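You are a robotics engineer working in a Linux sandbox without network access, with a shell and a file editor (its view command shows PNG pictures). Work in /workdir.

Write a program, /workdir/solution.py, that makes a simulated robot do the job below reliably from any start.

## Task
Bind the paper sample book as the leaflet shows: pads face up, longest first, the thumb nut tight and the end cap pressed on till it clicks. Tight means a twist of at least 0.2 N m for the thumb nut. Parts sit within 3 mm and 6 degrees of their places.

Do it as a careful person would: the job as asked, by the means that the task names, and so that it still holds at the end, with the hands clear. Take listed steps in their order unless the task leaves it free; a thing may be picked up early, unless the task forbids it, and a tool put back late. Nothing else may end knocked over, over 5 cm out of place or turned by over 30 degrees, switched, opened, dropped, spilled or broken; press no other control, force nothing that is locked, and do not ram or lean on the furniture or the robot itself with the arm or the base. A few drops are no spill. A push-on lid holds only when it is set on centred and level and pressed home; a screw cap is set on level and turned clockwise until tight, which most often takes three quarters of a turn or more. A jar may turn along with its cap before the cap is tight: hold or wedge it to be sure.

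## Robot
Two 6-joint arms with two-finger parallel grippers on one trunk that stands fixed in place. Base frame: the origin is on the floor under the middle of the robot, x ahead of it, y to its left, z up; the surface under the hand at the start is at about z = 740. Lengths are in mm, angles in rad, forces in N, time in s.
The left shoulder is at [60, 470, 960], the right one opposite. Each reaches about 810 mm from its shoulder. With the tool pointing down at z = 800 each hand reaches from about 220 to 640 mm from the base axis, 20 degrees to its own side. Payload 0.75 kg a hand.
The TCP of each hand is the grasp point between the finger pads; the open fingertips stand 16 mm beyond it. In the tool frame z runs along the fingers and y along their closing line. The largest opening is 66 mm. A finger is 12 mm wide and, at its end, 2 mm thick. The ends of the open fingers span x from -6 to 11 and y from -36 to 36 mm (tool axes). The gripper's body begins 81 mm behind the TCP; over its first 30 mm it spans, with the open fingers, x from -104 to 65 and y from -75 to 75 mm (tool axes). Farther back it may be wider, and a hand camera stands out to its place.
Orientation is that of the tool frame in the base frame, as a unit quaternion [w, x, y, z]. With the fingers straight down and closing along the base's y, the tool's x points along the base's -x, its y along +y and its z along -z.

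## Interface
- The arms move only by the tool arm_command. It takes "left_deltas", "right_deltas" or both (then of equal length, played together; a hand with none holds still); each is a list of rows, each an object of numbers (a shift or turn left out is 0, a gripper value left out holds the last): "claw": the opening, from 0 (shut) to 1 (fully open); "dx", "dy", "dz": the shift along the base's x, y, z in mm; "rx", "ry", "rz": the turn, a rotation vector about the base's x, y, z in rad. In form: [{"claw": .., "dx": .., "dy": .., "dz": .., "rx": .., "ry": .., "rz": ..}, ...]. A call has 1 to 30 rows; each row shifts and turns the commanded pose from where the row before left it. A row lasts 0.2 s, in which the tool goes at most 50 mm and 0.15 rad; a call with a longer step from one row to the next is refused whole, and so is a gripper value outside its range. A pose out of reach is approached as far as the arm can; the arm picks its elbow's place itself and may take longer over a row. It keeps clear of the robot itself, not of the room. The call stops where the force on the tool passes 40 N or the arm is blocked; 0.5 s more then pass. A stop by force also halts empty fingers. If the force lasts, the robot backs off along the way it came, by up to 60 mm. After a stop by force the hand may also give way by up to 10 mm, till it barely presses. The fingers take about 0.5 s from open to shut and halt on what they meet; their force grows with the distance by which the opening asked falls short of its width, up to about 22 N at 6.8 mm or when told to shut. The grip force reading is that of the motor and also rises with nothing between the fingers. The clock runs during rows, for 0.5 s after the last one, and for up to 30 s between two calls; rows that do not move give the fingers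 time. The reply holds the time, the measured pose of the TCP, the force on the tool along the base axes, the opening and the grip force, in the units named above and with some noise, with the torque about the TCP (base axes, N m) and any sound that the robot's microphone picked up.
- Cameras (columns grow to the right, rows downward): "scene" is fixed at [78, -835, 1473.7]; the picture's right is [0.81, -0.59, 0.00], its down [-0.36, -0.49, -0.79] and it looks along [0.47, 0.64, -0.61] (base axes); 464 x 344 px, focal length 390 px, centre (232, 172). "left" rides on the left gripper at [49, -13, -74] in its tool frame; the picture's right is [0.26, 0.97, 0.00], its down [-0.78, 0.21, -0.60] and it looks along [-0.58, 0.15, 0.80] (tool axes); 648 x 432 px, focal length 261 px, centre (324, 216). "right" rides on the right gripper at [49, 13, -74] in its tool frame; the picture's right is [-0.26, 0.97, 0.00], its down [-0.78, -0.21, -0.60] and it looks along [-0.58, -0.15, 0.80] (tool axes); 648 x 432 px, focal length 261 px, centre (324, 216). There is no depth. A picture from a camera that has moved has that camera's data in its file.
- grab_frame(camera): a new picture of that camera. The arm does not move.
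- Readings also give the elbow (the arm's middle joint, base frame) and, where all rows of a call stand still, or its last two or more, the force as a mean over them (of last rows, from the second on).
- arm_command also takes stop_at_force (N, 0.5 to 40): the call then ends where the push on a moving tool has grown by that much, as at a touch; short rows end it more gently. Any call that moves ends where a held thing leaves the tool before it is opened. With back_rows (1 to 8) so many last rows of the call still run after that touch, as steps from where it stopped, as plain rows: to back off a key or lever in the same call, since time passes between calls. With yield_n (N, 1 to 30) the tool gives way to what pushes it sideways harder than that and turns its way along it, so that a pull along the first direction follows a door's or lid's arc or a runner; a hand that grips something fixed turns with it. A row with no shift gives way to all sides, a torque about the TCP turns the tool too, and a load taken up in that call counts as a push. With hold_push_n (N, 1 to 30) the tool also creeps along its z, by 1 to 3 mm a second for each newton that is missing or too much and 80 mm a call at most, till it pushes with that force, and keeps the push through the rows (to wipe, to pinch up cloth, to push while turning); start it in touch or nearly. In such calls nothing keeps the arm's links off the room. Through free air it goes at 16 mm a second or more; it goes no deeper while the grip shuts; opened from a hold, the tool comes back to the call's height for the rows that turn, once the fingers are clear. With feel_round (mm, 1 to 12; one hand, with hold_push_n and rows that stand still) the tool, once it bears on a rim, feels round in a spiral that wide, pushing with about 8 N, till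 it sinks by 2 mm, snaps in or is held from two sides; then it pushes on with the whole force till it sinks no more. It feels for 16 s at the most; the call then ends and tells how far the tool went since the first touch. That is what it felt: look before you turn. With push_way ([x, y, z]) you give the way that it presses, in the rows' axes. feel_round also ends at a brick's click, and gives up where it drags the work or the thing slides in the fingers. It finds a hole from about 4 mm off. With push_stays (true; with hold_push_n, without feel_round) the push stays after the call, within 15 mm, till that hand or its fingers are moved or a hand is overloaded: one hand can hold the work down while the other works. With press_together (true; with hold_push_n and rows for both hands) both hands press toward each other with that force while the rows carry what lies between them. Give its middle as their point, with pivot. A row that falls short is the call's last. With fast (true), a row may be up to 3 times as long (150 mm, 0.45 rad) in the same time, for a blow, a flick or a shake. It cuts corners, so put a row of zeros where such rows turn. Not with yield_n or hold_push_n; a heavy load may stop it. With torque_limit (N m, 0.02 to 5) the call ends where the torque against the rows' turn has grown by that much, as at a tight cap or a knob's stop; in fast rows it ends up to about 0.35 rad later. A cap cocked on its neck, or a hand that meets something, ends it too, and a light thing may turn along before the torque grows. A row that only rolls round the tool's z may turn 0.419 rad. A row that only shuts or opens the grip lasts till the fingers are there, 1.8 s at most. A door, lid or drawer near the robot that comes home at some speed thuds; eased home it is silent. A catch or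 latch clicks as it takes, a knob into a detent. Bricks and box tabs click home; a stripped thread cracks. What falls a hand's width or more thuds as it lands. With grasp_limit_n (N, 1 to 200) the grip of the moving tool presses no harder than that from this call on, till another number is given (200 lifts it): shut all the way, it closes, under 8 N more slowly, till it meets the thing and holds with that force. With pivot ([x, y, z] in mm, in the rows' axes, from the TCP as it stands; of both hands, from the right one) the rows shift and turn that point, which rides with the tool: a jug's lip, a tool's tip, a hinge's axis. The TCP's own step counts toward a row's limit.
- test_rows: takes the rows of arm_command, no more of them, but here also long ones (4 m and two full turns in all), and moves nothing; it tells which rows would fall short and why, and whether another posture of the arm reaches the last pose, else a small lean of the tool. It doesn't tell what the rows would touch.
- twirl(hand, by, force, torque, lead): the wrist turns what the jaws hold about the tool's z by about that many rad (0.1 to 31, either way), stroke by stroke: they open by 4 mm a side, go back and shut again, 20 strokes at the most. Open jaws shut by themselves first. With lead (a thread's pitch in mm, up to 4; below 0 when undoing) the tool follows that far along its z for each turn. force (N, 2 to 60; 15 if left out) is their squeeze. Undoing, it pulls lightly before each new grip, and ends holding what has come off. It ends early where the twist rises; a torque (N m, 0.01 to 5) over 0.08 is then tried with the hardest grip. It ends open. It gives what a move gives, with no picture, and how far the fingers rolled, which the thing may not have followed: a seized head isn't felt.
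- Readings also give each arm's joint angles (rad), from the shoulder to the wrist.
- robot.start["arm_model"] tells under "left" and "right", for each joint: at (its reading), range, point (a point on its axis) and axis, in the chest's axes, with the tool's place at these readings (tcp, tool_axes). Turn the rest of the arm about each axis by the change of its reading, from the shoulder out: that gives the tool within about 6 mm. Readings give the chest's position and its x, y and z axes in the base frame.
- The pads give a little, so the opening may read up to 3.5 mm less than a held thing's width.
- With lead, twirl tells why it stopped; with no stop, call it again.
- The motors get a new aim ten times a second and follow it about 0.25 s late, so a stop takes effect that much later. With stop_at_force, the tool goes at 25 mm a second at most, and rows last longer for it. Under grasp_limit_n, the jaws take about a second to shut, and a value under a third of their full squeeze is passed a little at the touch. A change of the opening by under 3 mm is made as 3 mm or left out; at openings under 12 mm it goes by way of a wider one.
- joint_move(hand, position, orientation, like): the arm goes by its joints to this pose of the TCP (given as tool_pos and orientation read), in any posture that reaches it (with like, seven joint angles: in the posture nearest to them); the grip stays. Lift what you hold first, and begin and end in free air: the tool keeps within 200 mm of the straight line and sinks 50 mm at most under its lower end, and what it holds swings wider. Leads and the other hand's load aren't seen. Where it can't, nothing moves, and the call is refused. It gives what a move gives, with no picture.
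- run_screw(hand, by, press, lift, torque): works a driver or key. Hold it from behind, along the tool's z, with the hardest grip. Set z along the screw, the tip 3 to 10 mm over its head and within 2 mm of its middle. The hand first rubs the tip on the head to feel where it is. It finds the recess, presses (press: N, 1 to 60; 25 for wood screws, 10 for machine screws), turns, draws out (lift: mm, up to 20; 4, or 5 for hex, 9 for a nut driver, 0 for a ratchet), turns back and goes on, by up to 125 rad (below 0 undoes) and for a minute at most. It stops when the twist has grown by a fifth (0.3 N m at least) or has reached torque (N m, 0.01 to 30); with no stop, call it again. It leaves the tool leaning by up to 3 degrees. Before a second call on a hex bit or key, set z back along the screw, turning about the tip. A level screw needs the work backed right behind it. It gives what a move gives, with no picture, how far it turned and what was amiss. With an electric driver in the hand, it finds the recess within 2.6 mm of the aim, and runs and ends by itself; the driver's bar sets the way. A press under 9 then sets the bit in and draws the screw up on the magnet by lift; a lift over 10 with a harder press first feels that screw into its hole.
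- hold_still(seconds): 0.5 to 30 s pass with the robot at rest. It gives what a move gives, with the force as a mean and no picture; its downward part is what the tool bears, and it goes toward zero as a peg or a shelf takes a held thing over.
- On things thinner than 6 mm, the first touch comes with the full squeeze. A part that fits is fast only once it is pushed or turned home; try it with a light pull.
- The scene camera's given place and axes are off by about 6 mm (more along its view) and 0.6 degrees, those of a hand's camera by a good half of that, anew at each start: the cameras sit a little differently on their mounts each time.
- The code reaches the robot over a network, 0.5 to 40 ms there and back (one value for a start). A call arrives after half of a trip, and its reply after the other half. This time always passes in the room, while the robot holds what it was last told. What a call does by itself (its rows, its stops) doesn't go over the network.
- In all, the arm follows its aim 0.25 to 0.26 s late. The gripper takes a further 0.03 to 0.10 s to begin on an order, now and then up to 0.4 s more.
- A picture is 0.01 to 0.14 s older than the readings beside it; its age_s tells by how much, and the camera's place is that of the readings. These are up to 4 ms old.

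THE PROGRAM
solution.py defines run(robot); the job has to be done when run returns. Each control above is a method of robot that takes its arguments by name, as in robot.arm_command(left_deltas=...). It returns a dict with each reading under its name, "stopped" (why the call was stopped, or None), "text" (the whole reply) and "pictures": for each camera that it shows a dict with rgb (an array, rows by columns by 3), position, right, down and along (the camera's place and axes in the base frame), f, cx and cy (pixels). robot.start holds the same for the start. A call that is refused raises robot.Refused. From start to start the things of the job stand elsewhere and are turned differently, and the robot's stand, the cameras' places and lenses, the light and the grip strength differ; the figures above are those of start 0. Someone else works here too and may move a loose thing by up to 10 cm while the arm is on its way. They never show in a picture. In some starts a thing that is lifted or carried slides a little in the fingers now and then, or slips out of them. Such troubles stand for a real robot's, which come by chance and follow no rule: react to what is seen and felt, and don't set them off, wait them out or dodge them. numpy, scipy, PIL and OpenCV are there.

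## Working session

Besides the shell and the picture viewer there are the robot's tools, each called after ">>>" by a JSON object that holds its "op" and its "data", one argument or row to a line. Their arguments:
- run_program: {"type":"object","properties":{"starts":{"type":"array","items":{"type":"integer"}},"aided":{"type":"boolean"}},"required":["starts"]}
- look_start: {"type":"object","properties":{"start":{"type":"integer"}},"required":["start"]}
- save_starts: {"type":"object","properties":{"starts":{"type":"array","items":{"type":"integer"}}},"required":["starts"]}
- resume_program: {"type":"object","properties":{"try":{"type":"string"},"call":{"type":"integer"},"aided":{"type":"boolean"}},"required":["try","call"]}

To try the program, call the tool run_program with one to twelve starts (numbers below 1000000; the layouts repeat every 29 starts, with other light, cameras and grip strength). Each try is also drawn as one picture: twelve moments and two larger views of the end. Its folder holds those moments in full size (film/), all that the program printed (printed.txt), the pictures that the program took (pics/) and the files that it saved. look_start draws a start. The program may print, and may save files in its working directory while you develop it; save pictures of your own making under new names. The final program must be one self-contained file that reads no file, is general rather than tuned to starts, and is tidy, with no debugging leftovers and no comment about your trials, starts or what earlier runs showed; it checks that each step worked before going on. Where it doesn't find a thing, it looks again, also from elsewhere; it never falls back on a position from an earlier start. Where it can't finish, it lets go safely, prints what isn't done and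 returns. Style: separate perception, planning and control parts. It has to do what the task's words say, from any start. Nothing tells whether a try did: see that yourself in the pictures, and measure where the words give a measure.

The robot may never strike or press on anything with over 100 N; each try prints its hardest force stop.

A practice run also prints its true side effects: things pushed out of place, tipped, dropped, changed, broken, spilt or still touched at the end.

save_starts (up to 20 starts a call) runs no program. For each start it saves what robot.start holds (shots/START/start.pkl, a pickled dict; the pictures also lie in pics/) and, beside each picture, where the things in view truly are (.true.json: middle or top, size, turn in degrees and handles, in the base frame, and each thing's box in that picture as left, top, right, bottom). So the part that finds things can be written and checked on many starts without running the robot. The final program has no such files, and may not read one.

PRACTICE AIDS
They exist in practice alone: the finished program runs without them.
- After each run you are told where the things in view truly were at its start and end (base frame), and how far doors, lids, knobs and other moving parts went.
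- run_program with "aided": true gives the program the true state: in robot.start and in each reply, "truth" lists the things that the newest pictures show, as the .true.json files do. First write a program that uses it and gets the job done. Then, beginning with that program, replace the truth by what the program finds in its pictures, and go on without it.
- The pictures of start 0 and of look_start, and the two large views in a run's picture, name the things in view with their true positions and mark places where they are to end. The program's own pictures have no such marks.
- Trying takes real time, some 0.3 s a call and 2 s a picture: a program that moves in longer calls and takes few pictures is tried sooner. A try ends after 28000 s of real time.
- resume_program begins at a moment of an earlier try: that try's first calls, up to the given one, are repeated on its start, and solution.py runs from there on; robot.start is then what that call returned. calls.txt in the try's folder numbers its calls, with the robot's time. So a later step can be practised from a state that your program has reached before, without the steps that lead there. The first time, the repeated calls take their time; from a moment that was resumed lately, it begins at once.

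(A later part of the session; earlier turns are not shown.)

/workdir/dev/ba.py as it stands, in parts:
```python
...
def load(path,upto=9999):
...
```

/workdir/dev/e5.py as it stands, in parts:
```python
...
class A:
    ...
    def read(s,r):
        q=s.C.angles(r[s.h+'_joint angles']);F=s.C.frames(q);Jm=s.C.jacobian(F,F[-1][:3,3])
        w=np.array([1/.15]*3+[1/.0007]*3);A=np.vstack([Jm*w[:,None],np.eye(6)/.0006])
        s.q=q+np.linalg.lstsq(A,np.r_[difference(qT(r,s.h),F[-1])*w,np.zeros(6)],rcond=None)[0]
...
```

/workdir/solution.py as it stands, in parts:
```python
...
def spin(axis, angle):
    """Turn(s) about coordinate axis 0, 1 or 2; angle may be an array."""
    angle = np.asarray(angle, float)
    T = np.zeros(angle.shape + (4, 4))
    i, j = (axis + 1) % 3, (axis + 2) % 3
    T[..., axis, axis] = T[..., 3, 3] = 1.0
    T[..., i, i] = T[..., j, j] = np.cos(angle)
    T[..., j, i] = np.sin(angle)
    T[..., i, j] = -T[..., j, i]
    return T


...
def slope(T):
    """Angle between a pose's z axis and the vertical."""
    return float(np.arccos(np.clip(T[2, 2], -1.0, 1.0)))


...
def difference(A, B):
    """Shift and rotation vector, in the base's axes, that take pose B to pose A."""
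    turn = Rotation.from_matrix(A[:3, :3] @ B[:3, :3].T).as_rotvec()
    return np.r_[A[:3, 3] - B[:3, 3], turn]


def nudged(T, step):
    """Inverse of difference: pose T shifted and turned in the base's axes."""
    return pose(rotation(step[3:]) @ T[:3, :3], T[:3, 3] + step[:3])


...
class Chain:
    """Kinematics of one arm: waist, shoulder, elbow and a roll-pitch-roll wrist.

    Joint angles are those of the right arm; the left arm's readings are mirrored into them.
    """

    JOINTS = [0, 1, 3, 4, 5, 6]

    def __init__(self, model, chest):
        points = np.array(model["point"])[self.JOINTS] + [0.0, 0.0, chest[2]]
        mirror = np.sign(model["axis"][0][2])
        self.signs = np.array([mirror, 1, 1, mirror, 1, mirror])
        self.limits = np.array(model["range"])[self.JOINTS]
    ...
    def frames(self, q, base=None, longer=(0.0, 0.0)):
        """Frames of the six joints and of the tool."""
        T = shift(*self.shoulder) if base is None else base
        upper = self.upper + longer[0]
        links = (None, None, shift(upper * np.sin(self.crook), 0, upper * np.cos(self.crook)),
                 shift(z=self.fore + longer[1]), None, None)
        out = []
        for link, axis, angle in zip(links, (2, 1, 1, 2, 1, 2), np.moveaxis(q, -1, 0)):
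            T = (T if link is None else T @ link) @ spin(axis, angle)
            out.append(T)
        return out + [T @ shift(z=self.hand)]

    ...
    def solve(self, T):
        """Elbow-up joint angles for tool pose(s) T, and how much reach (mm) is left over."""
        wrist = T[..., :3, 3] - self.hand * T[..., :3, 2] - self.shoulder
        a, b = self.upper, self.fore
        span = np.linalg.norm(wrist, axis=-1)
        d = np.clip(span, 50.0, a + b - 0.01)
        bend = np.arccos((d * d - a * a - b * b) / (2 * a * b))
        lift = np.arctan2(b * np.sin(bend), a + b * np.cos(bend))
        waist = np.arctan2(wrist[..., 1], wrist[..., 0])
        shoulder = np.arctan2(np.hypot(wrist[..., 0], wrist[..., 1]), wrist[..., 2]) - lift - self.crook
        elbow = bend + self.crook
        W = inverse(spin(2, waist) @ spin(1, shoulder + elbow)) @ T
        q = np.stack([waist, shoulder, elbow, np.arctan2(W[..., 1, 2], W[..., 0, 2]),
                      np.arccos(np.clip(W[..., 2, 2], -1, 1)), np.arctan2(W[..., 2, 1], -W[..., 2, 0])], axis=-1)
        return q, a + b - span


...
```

```bash
cd /workdir && cat > src/p10_geometry.py <<'E'
"""Binds the paper sample book: pads, cover and clamp plate on the posts, then nut and end cap."""

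import copy
from dataclasses import dataclass

import cv2
import numpy as np
from scipy.spatial.transform import Rotation

# =============================================================================
# Geometry.  Lengths in mm, angles in rad, poses as 4 x 4 matrices.
# =============================================================================

UP = np.array([0.0, 0.0, 1.0])


def rotation(vector):
    return cv2.Rodrigues(np.array(vector, float))[0]


def pose(turn=None, place=(0.0, 0.0, 0.0)):
    T = np.eye(4)
    if turn is not None:
        T[:3, :3] = turn
    T[:3, 3] = place
    return T


def shift(x=0.0, y=0.0, z=0.0):
    return pose(None, (x, y, z))


def spin(axis, angle):
    """Turn(s) about coordinate axis 0, 1 or 2; angle may be an array."""
    angle = np.asarray(angle, float)
    T = np.zeros(angle.shape + (4, 4))
    i, j = (axis + 1) % 3, (axis + 2) % 3
    T[..., axis, axis] = T[..., 3, 3] = 1.0
    T[..., i, i] = T[..., j, j] = np.cos(angle)
    T[..., j, i] = np.sin(angle)
    T[..., i, j] = -T[..., j, i]
    return T


def level(x, y, z, yaw):
    return shift(x, y, z) @ spin(2, yaw)


def from_axes(axes, place):
    """Pose from three axes that are only nearly orthonormal."""
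    u, _, vt = np.linalg.svd(np.transpose(axes))
    return pose(u @ vt, place)


def inverse(T):
    out = np.zeros_like(T)
    R = np.swapaxes(T[..., :3, :3], -1, -2)
    out[..., :3, :3] = R
    out[..., :3, 3] = -(R @ T[..., :3, 3:])[..., 0]
    out[..., 3, 3] = 1.0
    return out


def carry(T, points):
    return points @ T[:3, :3].T + T[:3, 3]


def heading(T):
    return np.arctan2(T[..., 1, 0], T[..., 0, 0])


def slope(T):
    """Angle between a pose's z axis and the vertical."""
    return float(np.arccos(np.clip(T[2, 2], -1.0, 1.0)))


def wrap(angle):
    return (angle + np.pi) % (2 * np.pi) - np.pi


def length(v):
    return np.linalg.norm(v, axis=-1)


def unit(v):
    return v / np.maximum(length(v), 1e-9)[..., None]


def difference(A, B):
    """Shift and rotation vector, in the base's axes, that take pose B to pose A."""
    turn = Rotation.from_matrix(A[:3, :3] @ B[:3, :3].T).as_rotvec()
    return np.r_[A[:3, 3] - B[:3, 3], turn]


def nudged(T, step):
    """Inverse of difference: pose T shifted and turned in the base's axes."""
    return pose(rotation(step[3:]) @ T[:3, :3], T[:3, 3] + step[:3])


def blend(A, B, share):
    return nudged(A, difference(B, A) * share)


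class Chain:
    """Kinematics of one arm: waist, shoulder, elbow and a roll-pitch-roll wrist.

    Joint angles are those of the right arm; the left arm's readings are mirrored into them.
    """

    JOINTS = [0, 1, 3, 4, 5, 6]
    AXES = (2, 1, 1, 2, 1, 2)

    def __init__(self, model, chest):
        points = np.array(model["point"])[self.JOINTS] + chest[2] * UP
        mirror = np.sign(model["axis"][0][2])
        self.signs = np.array([mirror, 1, 1, mirror, 1, mirror])
        self.limits = np.array(model["range"])[self.JOINTS]
        self.zero = np.zeros(6)
        self.base = shift(*points[1])
        upper = points[2] - points[1]
        self.upper = length(upper)
        self.fore = length(points[4] - points[2])
        self.hand = shift(z=length(model["tcp"] + chest[2] * UP - points[4]))
        at = self.angles(model["at"])
        self.crook = np.arctan2(upper[0] * np.cos(at[0]) + upper[1] * np.sin(at[0]), upper[2]) - at[1]

    def angles(self, reading):
        return np.array(reading)[self.JOINTS] * self.signs

    def reading(self, q):
        return np.insert(q * self.signs, 2, 0.0).tolist()

    def corrected(self, errors):
        """This arm with errors in its joints' zeros, its base, its links and its hand."""
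        other = copy.copy(self)
        other.zero = errors[:6]
        other.base = nudged(self.base, errors[6:12])
        other.upper, other.fore = self.upper + errors[12], self.fore + errors[13]
        other.hand = self.hand @ nudged(np.eye(4), errors[14:20] + errors[20:26])
        return other

    def frames(self, q):
        """Frames of the six joints and of the tool."""
        links = [np.eye(4)] * 6
        links[2] = shift(self.upper * np.sin(self.crook), 0.0, self.upper * np.cos(self.crook))
        links[3] = shift(z=self.fore)
        T, out = self.base, []
        for link, axis, angle in zip(links, self.AXES, q + self.zero):
            T = T @ link @ spin(axis, angle)
            out.append(T)
        return out + [T @ self.hand]

    def tool(self, q):
        return self.frames(q)[-1]

    def jacobian(self, q):
        frames = self.frames(q)
        axes = np.array([F[:3, k] for F, k in zip(frames, self.AXES)])
        levers = frames[-1][:3, 3] - np.array([F[:3, 3] for F in frames[:6]])
        return np.vstack([np.cross(axes, levers).T, axes.T])

    def solve(self, T):
        """Elbow-up joint angles for tool pose(s) T, and how much reach (mm) is left over."""
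        T = inverse(self.base) @ T @ inverse(self.hand)
        wrist = T[..., :3, 3]
        a, b = self.upper, self.fore
        span = np.clip(length(wrist), 50.0, a + b - 0.01)
        bend = np.arccos((span * span - a * a - b * b) / (2 * a * b))
        lift = np.arctan2(b * np.sin(bend), a + b * np.cos(bend))
        waist = np.arctan2(wrist[..., 1], wrist[..., 0])
        shoulder = np.arctan2(length(wrist[..., :2]), wrist[..., 2]) - lift - self.crook
        elbow = bend + self.crook
        W = inverse(spin(2, waist) @ spin(1, shoulder + elbow)) @ T
        q = np.stack([waist, shoulder, elbow, np.arctan2(W[..., 1, 2], W[..., 0, 2]),
                      np.arccos(np.clip(W[..., 2, 2], -1, 1)), np.arctan2(W[..., 2, 1], -W[..., 2, 0])], axis=-1)
        return wrap(q - self.zero), a + b - length(wrist)
E
cat > dev/c2.py <<'E'
import pickle,numpy as np,cv2,collections,sys
sys.path.insert(0,'/workdir/dev')
exec(open('/workdir/src/p10_geometry.py').read())
import json
# look at white pad chroma in start pictures
ims=[]
for s in (0,3,7,12,16,20,22,25):
    st=pickle.load(open(f'/workdir/shots/{s}/start.pkl','rb'))
    h='left'
    im=cv2.GaussianBlur(st['pictures'][h]['rgb'].astype(np.float32),(0,0),1.2)
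    top=im[20:110].reshape(-1,3);g=top.mean(1);t=np.median(top[g>np.percentile(g,40)],0)
    l=np.log((im+4)/(t+4));c=(l[...,0]-l[...,2])
    vis=np.clip(128+c*600,0,255).astype(np.uint8)
    ims.append(np.hstack([np.clip(im/t*170,0,255).astype(np.uint8)[:300,:,::-1],cv2.cvtColor(vis,cv2.COLOR_GRAY2BGR)[:300]]))
M=np.hstack([np.vstack(ims[:4]),np.vstack(ims[4:])]);cv2.imwrite('/workdir/v/m.png',cv2.resize(M,None,fx=.7,fy=.7,interpolation=cv2.INTER_AREA))
E
python3 dev/c2.py
```

```text
(no output)
```

View /workdir/v/m.png

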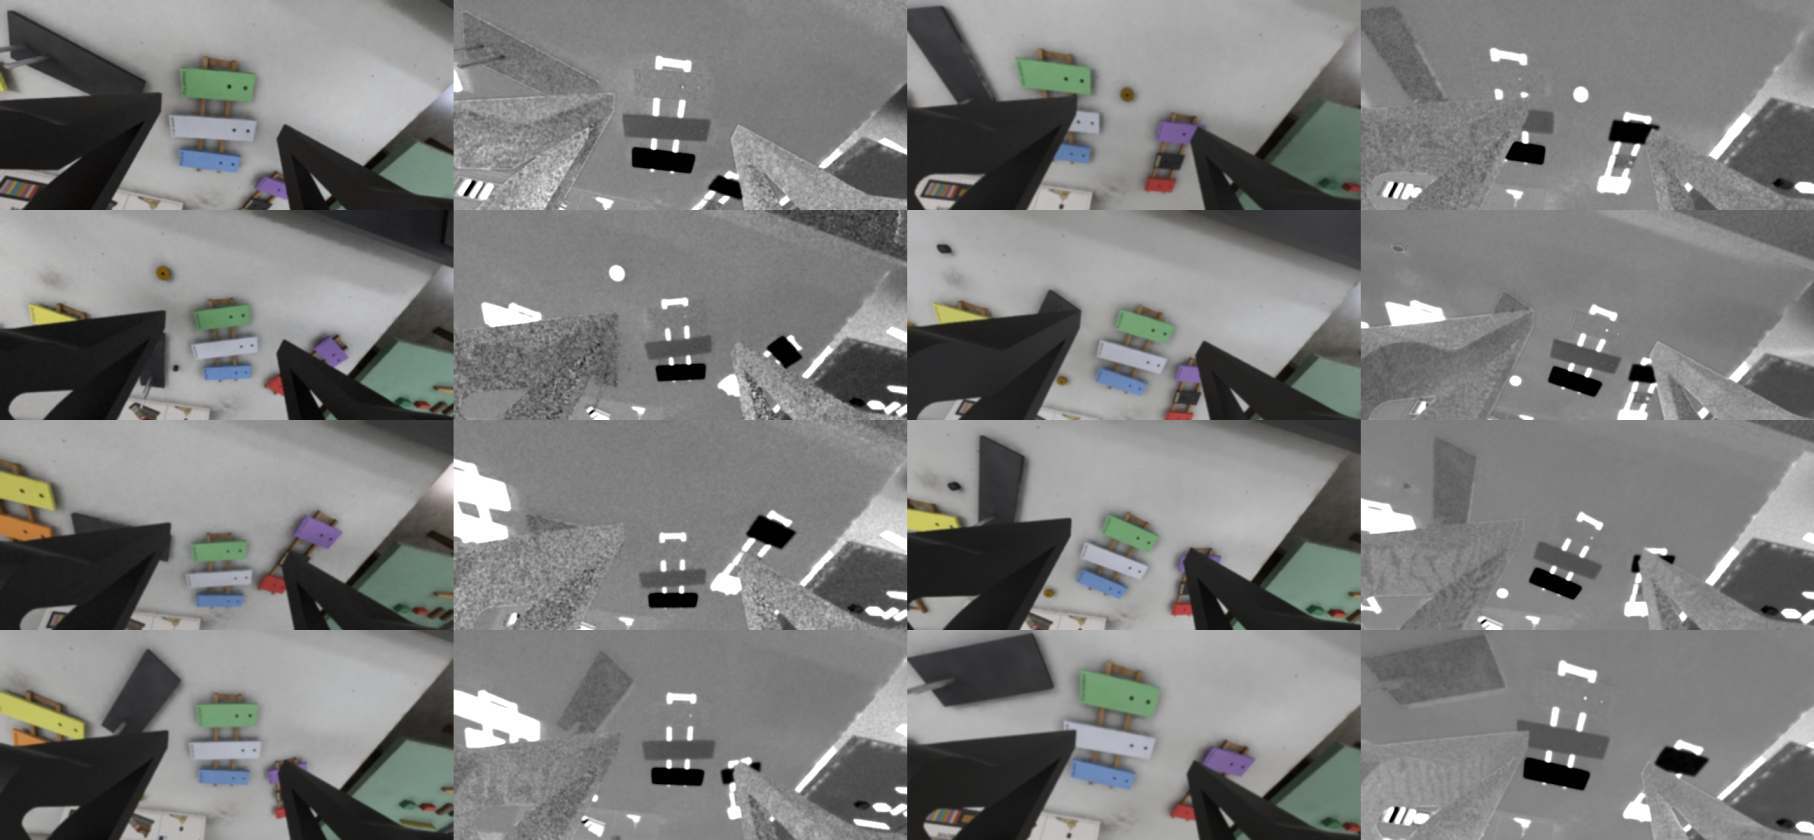

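```bash
cd /workdir && cat > src/p20_things.py <<'E'


# =============================================================================
# The things of the job, as the leaflet shows them.  A part's frame lies on its
# underside at its first hole, with x toward its far end.  The stand's frame
# lies on its base at the tall post, so a bound part is just raised from there.
# =============================================================================

TABLE = 740.0
REST = TABLE + 12.0
POST_PITCH = 28.0
POST_RADIUS = 3.0
TALL_POST = 102.0
SHORT_POST = 75.0
WORK_AREA = np.array([[230.0, -760.0], [830.0, 540.0]])


@dataclass(frozen=True)
class Colour:
    """Log ratios red/green and green/blue and a range of brightness, all relative to the table's."""
    red: float
    yellow: float
    spread: float
    darkest: float = 0.15
    lightest: float = 2.5

    def likeness(self, rgb):
        rgb = rgb + 0.024
        off = np.hypot(np.log(rgb[..., 0] / rgb[..., 1]) - self.red, np.log(rgb[..., 1] / rgb[..., 2]) - self.yellow)
        light = rgb.mean(axis=-1)
        return 1.0 / (1.0 + (off / self.spread) ** 4 + (self.darkest / light) ** 8 + (light / self.lightest) ** 8)


BLACK = Colour(0.0, 0.0, 0.25, 0.0, 0.5)
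BRASS = Colour(0.26, 1.05, 0.25, 0.1)
STEEL = Colour(0.0, 0.0, 0.2, 0.1)
BARE = Colour(0.0, 0.0, 0.05, 0.55)


class Solid:
    """An upright prism on the x axis: a box, or a rod where no width is given."""

    def __init__(self, colour, back, front, bottom, top, width=None):
        self.colour, self.round = colour, width is None
        half = (front - back if self.round else width) / 2
        self.low, self.high = np.array([back, -half, bottom]), np.array([front, half, top])
        self.middle = (self.low + self.high) / 2
        if self.round:
            self.normals = circle(int(np.clip(3 * half, 16, 36)))
            self.rim = self.middle * [1, 1, 0] + half * self.normals
        else:
            corners = np.array([[back, -half, 0], [front, -half, 0], [front, half, 0], [back, half, 0]])
            sides = [np.linspace(a, b, int(length(b - a) / 3) + 4)[1:-1] for a, b in zip(corners, np.roll(corners, -1, 0))]
            self.rim = np.vstack(sides)
            self.normals = np.repeat([[0.0, -1, 0], [1, 0, 0], [0, 1, 0], [-1, 0, 0]], [len(s) for s in sides], axis=0)

    def corners(self):
        return np.array(np.meshgrid(*zip(self.low, self.high))).reshape(3, -1).T

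    def hides(self, eye, points):
        """Which points lie behind or in this solid's box, seen from the eye."""
        way = points - eye
        way = np.where(np.abs(way) < 1e-6, 1e-6, way)
        a, b = (self.low - eye) / way, (self.high - eye) / way
        enter, leave = np.minimum(a, b).max(axis=1), np.maximum(a, b).min(axis=1)
        return (enter < leave) & (enter < 1.0 - 1.0 / length(way)) & (leave > 0.0)


def circle(count):
    angles = np.arange(count) * 2 * np.pi / count
    return np.c_[np.cos(angles), np.sin(angles), np.zeros(count)]


@dataclass(eq=False)
class Thing:
    name: str
    solids: list
    holes: tuple = ()
    bore: float = 3.45
    labelled: bool = False

    @property
    def body(self):
        return self.solids[0]

    @property
    def size(self):
        return self.body.high - self.body.low


def slab(name, colour, long, width=48.0, thick=7.0, labelled=True):
    return Thing(name, [Solid(colour, -14.0, long - 14.0, 0.0, thick, width)], (0.0, POST_PITCH), labelled=labelled)


STAND = Thing("stand", [Solid(BLACK, -25.0, 165.0, -12.0, 0.0, 70.0),
                        Solid(STEEL, -POST_RADIUS, POST_RADIUS, 0.0, TALL_POST),
                        Solid(STEEL, POST_PITCH - POST_RADIUS, POST_PITCH + POST_RADIUS, 0.0, SHORT_POST)])
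PLATE = slab("clamp plate", BRASS, 56.0, 26.0, 6.0, labelled=False)
SLABS = [slab("white pad", Colour(-0.01, -0.075, 0.04, 0.5), 168.0),
         slab("pink pad", Colour(0.28, -0.18, 0.13), 157.0),
         slab("yellow pad", Colour(0.01, 0.64, 0.17), 146.0),
         slab("blue pad", Colour(-0.24, -0.28, 0.15), 135.0),
         slab("green pad", Colour(-0.32, 0.32, 0.14), 124.0),
         slab("orange pad", Colour(0.40, 0.64, 0.17), 113.0),
         slab("purple pad", Colour(0.21, -0.44, 0.14), 102.0),
         slab("cream pad", Colour(0.05, 0.14, 0.07, 0.5), 91.0),
         slab("red pad", Colour(0.89, 0.04, 0.25, 0.1), 80.0),
         slab("cover board", BLACK, 70.0, thick=5.0, labelled=False),
         PLATE]
NUT = Thing("thumb nut", [Solid(BRASS, -13.0, 13.0, 0.0, 14.0)], (0.0,), bore=3.0)
CAP = Thing("end cap", [Solid(BLACK, -7.5, 7.5, 0.0, 16.0)])
PARTS = SLABS + [NUT, CAP]
THINGS = [STAND] + PARTS
E
cat > src/p30_perception.py <<'E'


# =============================================================================
# Perception: pictures of the hand cameras, and things fitted to their edges.
# =============================================================================

# Silhouette of a finger in the tool frame (y counts outward from the jaw's face):
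# start, end, outward direction and number of samples of each straight piece.
FINGER_OUTLINE = [((7.65, 2.2, 15.8), (16.6, 21.0, -28.0), (1.0, 0.0, 0.0), 24),
                  ((6.5, 0.08, 15.5), (0.0, -0.07, 15.2), (0.0, -1.0, 0.2), 6),
                  ((-2.2, 0.08, 14.5), (-22.2, 5.65, -40.56), (-1.0, 0.0, 0.0), 24)]
FINGERTIP = np.array([2.5, 0.0, 15.5])
EDGE_NOISE = 0.7  # px, with room for errors that neighbouring samples share
OUTLINE, CREASE, HOLE = range(3)


@dataclass
class Edges:
    """Samples of a thing's edges in its own frame."""
    points: np.ndarray
    tangents: np.ndarray
    outward: np.ndarray
    kinds: np.ndarray
    solids: np.ndarray

    @staticmethod
    def joined(pieces):
        def column(k, shape):
            return np.concatenate([np.broadcast_to(p[k], (len(p[0]),) + shape) for p in pieces])
        return Edges(column(0, (3,)), column(1, (3,)), column(2, (3,)), column(3, ()), column(4, ()))

    def only(self, which):
        return Edges(*(column[which] for column in vars(self).values()))


def edges_of(thing, eye, focal):
    """The edges that a thing shows to an eye, which is given in the thing's frame."""
    pieces = []
    for k, solid in enumerate(thing.solids):
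        top, bottom = solid.rim + solid.high[2] * UP, solid.rim + solid.low[2] * UP
        normals, tangents = solid.normals, np.cross(UP, solid.normals)
        facing = ((eye - top) * normals).sum(axis=1)
        side_pixels = (solid.high[2] - solid.low[2]) * facing * focal / ((eye - top) ** 2).sum(axis=1)
        far, near = facing <= 0, (facing > 0) & (k == 0)
        wide = (side_pixels > 3.5) & (k == 0)
        pieces += [(top[far], tangents[far], normals[far], OUTLINE, k),
                   (bottom[near], tangents[near], -UP, OUTLINE, k),
                   (top[wide], tangents[wide], normals[wide], CREASE, k)]
        if solid.round:
            heights = np.arange(solid.low[2] + 1.5, solid.high[2] - 1.0, 2.5)
            for sign in (1.0, -1.0):
                side = sign * unit(np.cross(UP, eye - solid.middle))
                flank = solid.middle * [1, 1, 0] + solid.high[1] * side + heights[:, None] * UP
                pieces.append((flank, UP, side, OUTLINE, k))
    ring = circle(16)
    for x in thing.holes:
        pieces.append((thing.bore * ring + [x, 0.0, thing.body.high[2]], np.cross(UP, ring), -ring, HOLE, 0))
    edges = Edges.joined(pieces)
    if thing.labelled:
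        edges = edges.only((edges.points[:, 0] < thing.body.high[0] - 1.0) | (edges.kinds != CREASE))
    return edges


def finger_edges(opening):
    pieces = []
    for mirror in (np.array([1.0, 1.0, 1.0]), np.array([1.0, -1.0, 1.0])):
        for start, end, outward, count in FINGER_OUTLINE:
            points = np.linspace(start, end, count + 4)[2:-2] + [0.0, opening / 2, 0.0]
            pieces.append((points * mirror, unit(np.subtract(end, start)) * mirror, outward * mirror, OUTLINE, 0))
    return Edges.joined(pieces)


class Picture:
    """A hand camera's picture, scaled so that the bare table reads 1 in each channel."""

    def __init__(self, shot, camera, white=None):
        self.camera = camera
        self.focal = shot["f"]
        self.centre = np.array([shot["cx"], shot["cy"]]) - 0.5
        self.image = cv2.GaussianBlur(shot["rgb"].astype(np.float32), (0, 0), 0.6)
        self.clear = np.zeros(self.image.shape[:2], np.uint8)
        self.clear[4:-4, 4:-4] = 1
        self.white = self.table_colour() if white is None else white
        self.image /= self.white

    def table_colour(self):
        pixels = np.argwhere(self.clear[::4, ::4])[:, ::-1] * 4
        spots = self.cast(pixels, TABLE)[:, :2]
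        pixels = pixels[((spots > WORK_AREA[0] + 50) & (spots < WORK_AREA[1] - 130)).all(axis=1)]
        colours = self.image[pixels[:, 1], pixels[:, 0]]
        light = colours.mean(axis=1)
        return np.median(colours[light > 0.7 * np.percentile(light, 90)], axis=0)

    def mask_fingers(self, tool, opening):
        (tip, top, _, _), _, (corner, bottom, _, _) = FINGER_OUTLINE
        outline = np.array([np.add(top, 0.55 * np.subtract(top, tip)), tip, corner, bottom]) + [0.0, opening / 2, 0.0]
        hidden = np.zeros_like(self.clear)
        for mirror in (1.0, -1.0):
            pixels = self.project(carry(tool, outline * [1.0, mirror, 1.0]))
            beyond = [pixels[-1] + [0, 500], pixels[0] + [0, 900]]
            cv2.fillPoly(hidden, [np.vstack([pixels, beyond]).round().astype(np.int32)], 1)
        self.clear &= 1 - cv2.dilate(hidden, np.ones((7, 7), np.uint8))

    @property
    def eye(self):
        return self.camera[:3, 3]

    def project(self, points):
        seen = carry(inverse(self.camera), points)
        return self.focal * seen[..., :2] / np.maximum(seen[..., 2:], 1.0) + self.centre

    def cast(self, pixels, z):
        """Where the pixels' rays meet the level z."""
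        rays = np.c_[(pixels - self.centre) / self.focal, np.ones(len(pixels))] @ self.camera[:3, :3].T
        return self.eye + rays * ((z - self.eye[2]) / np.minimum(rays[:, 2:], -0.02))

    def colours(self, pixels):
        grid = np.atleast_2d(pixels.T).T.reshape(len(pixels), -1, 2).astype(np.float32)
        found = cv2.remap(self.image, grid, None, cv2.INTER_LINEAR, borderMode=cv2.BORDER_REPLICATE)
        return found.reshape(pixels.shape[:-1] + (3,))

    def shows(self, points, others=()):
        """Which points are in the picture and not behind the fingers or other (thing, pose) pairs."""
        pixels = np.clip(self.project(points).round(), 0, np.array(self.clear.shape[::-1]) - 1).astype(int)
        shown = self.clear[pixels[:, 1], pixels[:, 0]] > 0
        for thing, T in others:
            own = inverse(T)
            for solid in thing.solids:
                shown &= ~solid.hides(carry(own, self.eye), carry(own, points))
        return shown

    def trace(self, edges, colours, T, reach):
        """Looks across each edge for a change of colour: normals, places along them, and which were found."""
        at = self.project(carry(T, edges.points))
        along = unit(self.project(carry(T, edges.points + 0.2 * edges.tangents)) - at)
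        across = along[:, ::-1] * [1.0, -1.0]
        across *= np.sign(((self.project(carry(T, edges.points + 0.2 * edges.outward)) - at) * across).sum(1))[:, None]
        steps = np.arange(-reach - 2.5, reach + 2.51, 0.5)
        line = at[:, None] + steps[:, None] * across[:, None]
        along *= np.where(edges.kinds == HOLE, 0.3, 1.0)[:, None]
        profile = sum(self.colours(line + k * along[:, None]) for k in (-1, 0, 1)) / 3
        like = np.zeros(profile.shape[:2])
        for k, colour in enumerate(colours):
            like[edges.solids == k] = colour.likeness(profile[edges.solids == k])
        change = length(profile[:, 2:] - profile[:, :-2])
        before, peak, after = change[:, 2:-4], change[:, 3:-3], change[:, 4:-2]
        inside, outside = like[:, :-8], like[:, 8:] * (edges.kinds == OUTLINE)[:, None]
        steps = steps[4:-4]
        merit = (np.minimum(peak, 0.15) * ((peak >= before) & (peak > after)) * (0.05 + inside) * (1.0 - 0.7 * outside)
                 * np.exp(-0.5 * (steps / reach) ** 2))
        best = np.arange(len(at)), merit.argmax(axis=1)
        bend = np.minimum((before - 2 * peak + after)[best], -1e-6)
        offsets = steps[best[1]] + np.clip(0.25 * (before - after)[best] / bend, -0.25, 0.25)
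        return across, (at * across).sum(axis=1) + offsets, (merit[best] > 0.004) & (peak[best] > 0.02)

    def sensitivity(self, points, normals, T):
        """How far edge points move along their normals in the picture as the pose T is nudged."""
        seen = carry(inverse(self.camera), points)
        depth = np.maximum(seen[:, 2:], 1.0)
        slopes = np.c_[normals, -(normals * seen[:, :2]).sum(axis=1, keepdims=True) / depth] * self.focal / depth
        slopes = slopes @ self.camera[:3, :3].T
        return np.c_[slopes, np.cross(points - T[:3, 3], slopes)]

    def align(self, edges_at, colours, guess, spread, reaches):
        """Moves a pose, which the guess gives within the spread, till its edges lie on the picture's."""
        T, prior = guess, np.diag(1.0 / np.square(spread))
        for reach in reaches:
            edges = edges_at(T)
            if len(edges.points) < 8:
                return None
            normals, places, found = self.trace(edges, colours, T, reach)
            for scale in np.maximum(0.35, reach * np.array([0.4, 0.25, 0.15, 0.1])):
                points = carry(T, edges.points)
                misses = places - (self.project(points) * normals).sum(axis=1)
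                J = self.sensitivity(points, normals, T)
                weights = found / (1.0 + (misses / scale) ** 2) / max(EDGE_NOISE, 2 * scale) ** 2
                information = J.T @ (J * weights[:, None])
                pull = J.T @ (weights * misses)
                step = np.linalg.solve(information + prior, pull - prior @ difference(T, guess))
                T = nudged(T, step)
        return Sighting(T, information, pull - information @ step, edges, found & (np.abs(misses) < 0.9))

    def fit(self, thing, guess, spread, others=(), reaches=(8, 4, 2, 2)):
        def edges_at(T):
            edges = edges_of(thing, carry(inverse(T), self.eye), self.focal)
            return edges.only(self.shows(carry(T, edges.points), others))
        return self.align(edges_at, [solid.colour for solid in thing.solids], guess, spread, reaches)

    def fit_fingers(self, tool, opening):
        edges = finger_edges(opening)
        return self.align(lambda T: edges.only(self.shows(carry(T, edges.points))), [BLACK], tool,
                          [3.0] * 3 + [0.006] * 3, (45, 30, 15, 8, 4, 2, 2))


@dataclass
class Sighting:
    pose: np.ndarray
    information: np.ndarray  # what the edges alone tell about the pose
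    pull: np.ndarray  # which way they would move it still
    edges: Edges
    matched: np.ndarray
E
cat > dev/lib.py <<'E'
import glob,pickle,json,sys,time
for _f in sorted(glob.glob('/workdir/src/p*.py')): exec(compile(open(_f).read(),_f,'exec'))
np.set_printoptions(precision=2,suppress=True,linewidth=170)
def qT(r,h):
    q=r[h+'_orientation'];return pose(Rotation.from_quat([q[1],q[2],q[3],q[0]]).as_matrix(),r[h+'_tool_pos'])
def camT(p): return from_axes([p['right'],p['down'],p['along']],p['position'])
def start(s): return pickle.load(open(f'/workdir/shots/{s}/start.pkl','rb'))
def true_poses(things):
    out={}
    for t in things:
        for th in THINGS:
            if t['name'].split()[0]==th.name.split()[0] or (th is STAND and 'stand' in t['name']):
                T=level(*t['centre'],np.radians(t['yaw']))@shift(-th.body.middle[0]);T[2,3]=t['foot_top_z'][0]-th.body.low[2];out[th]=T
    return out
def truth_at(s):
    return true_poses([t for c in('scene','left','right') for t in json.load(open(f'/workdir/shots/{s}/pics/000_{c}.true.json'))['things']])
def draw(pic,sights,scale=2,mask=True):
    im=np.clip(pic.image*170,0,255).astype(np.uint8)
    if mask: im[pic.clear==0,2]=np.maximum(im[pic.clear==0,2],80)
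    im=cv2.resize(im,None,fx=scale,fy=scale,interpolation=cv2.INTER_CUBIC)[:,:,::-1].copy()
    for f in sights:
        if f is None: continue
        for u,m in zip(pic.project(carry(f.pose,f.edges.points)),f.matched):
            cv2.circle(im,tuple(np.round((u+.5)*scale-.5).astype(int).tolist()),1,(0,255,0) if m else (0,0,255),-1)
    return im
def sheet(ims,cols,out='/workdir/v/m.png'):
    ims=list(ims)
    while len(ims)%cols: ims.append(ims[0]*0)
    cv2.imwrite(out,np.vstack([np.hstack(ims[i:i+cols]) for i in range(0,len(ims),cols)]))
E
cat > dev/t1.py <<'E'
from lib import *
ims=[];X=[]
for s in range(29):
    st=start(s)
    for h in('left','right'):
        sh=st['pictures'][h];pic=Picture(sh,camT(sh));t0=time.time()
        f=pic.fit_fingers(qT(st,h),st[h+'_grip_width']);d=difference(f.pose,qT(st,h));X.append(np.r_[d[:3],d[3:]*57.3,f.matched.mean(),np.sqrt(np.diag(np.linalg.inv(f.information+np.diag(1/np.square([3]*3+[.006]*3)))))[:3]])
        pic.mask_fingers(f.pose,st[h+'_grip_width'])
        if s in(0,3): ims.append(draw(pic,[f],1))
X=np.array(X);print(X.mean(0),X.std(0),X.min(0),X.max(0),sep='\n')
sheet(ims,2)
E
cd dev && OMP_NUM_THREADS=1 python3 t1.py
```

```text
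[ 0.02  0.53 -0.03 -0.02  0.02 -0.02  0.96  0.06  0.05  0.15]
[2.48 2.25 2.87 0.22 0.18 0.21 0.04 0.01 0.   0.01]
[-5.62 -3.87 -4.75 -0.5  -0.31 -0.43  0.81  0.05  0.04  0.12]
[5.3  4.49 7.39 0.54 0.48 0.52 1.   0.08 0.06 0.18]
```

View /workdir/v/m.png

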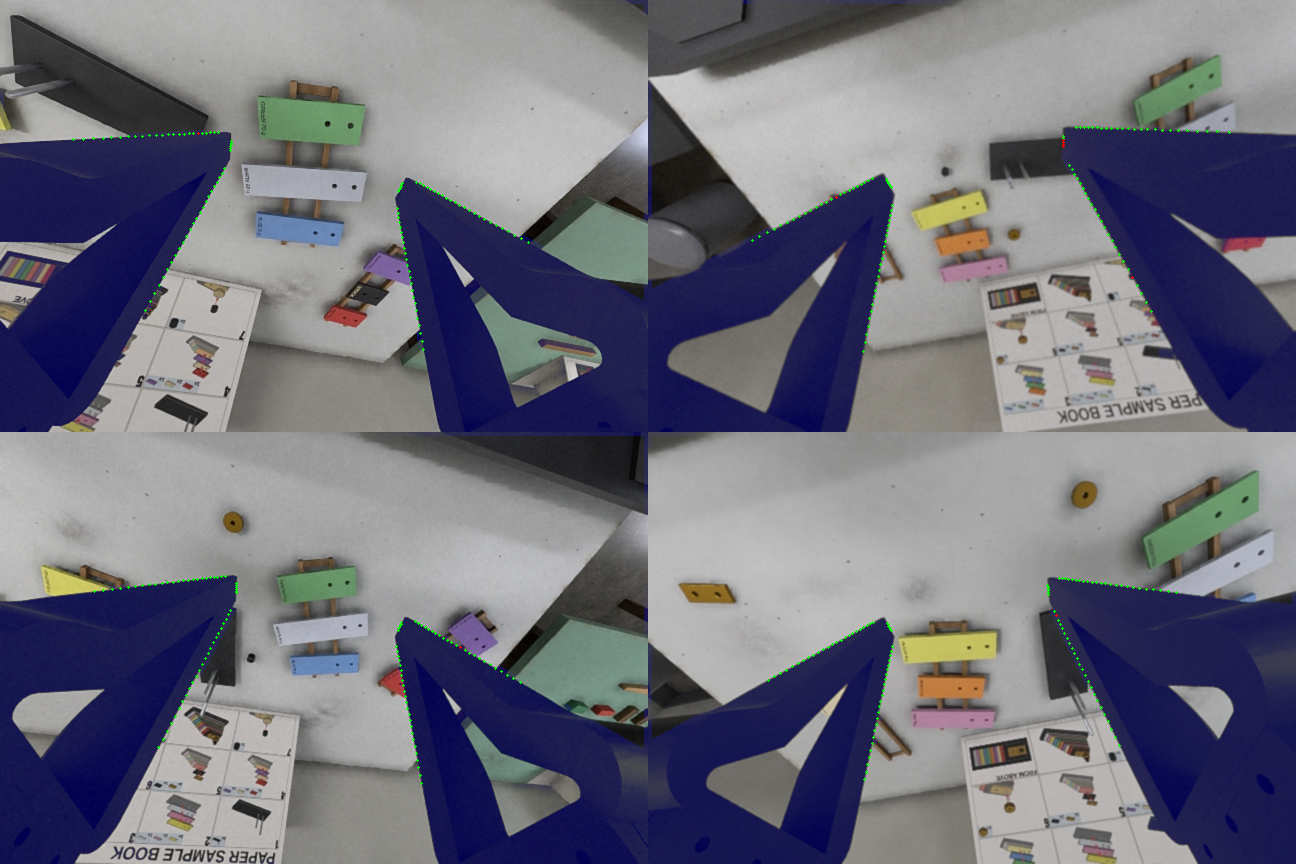

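```bash
cd /workdir/dev && cat > t2.py <<'E'
from lib import *
crops={}
for run,s in(('006_start0',0),('006_start5',5)):
    L=pickle.load(open(f'/workdir/runs/{run}/log.pkl','rb'));tr=truth_at(s)
    for n,kw,r,c in L:
        if n!='grab_frame' or kw['camera']=='scene':continue
        sh=r['pictures'][kw['camera']];pic=Picture(sh,camT(sh),np.float32(1))
        for th in (SLABS[9],NUT,CAP,PLATE,STAND):
            p=carry(tr[th],th.body.middle if th is not STAND else np.array([14,0,85.]));u=pic.project(p)
            if 60<u[0]<590 and 30<u[1]<130 or (270<u[0]<380 and 30<u[1]<330): crops.setdefault(th.name,[]).append((length(p-pic.eye),cv2.getRectSubPix(sh['rgb'],(130,110),tuple(map(float,u)))))
ims=[]
for k,v in crops.items():
    v.sort(key=lambda a:a[0]);print(k,[int(a[0]) for a in v[:4]])
    ims+=[cv2.resize((255*(a[1]/255)**.7).astype(np.uint8)[:,:,::-1],None,fx=3,fy=3,interpolation=cv2.INTER_CUBIC) for a in (v*4)[:4]]
sheet(ims,4)
E
OMP_NUM_THREADS=1 python3 t2.py
```

```text
end cap [234, 238, 245, 247]
stand [155, 155, 161, 164]
thumb nut [258, 264, 266, 277]
clamp plate [342, 390, 429]
cover board [181, 183, 203, 205]
```

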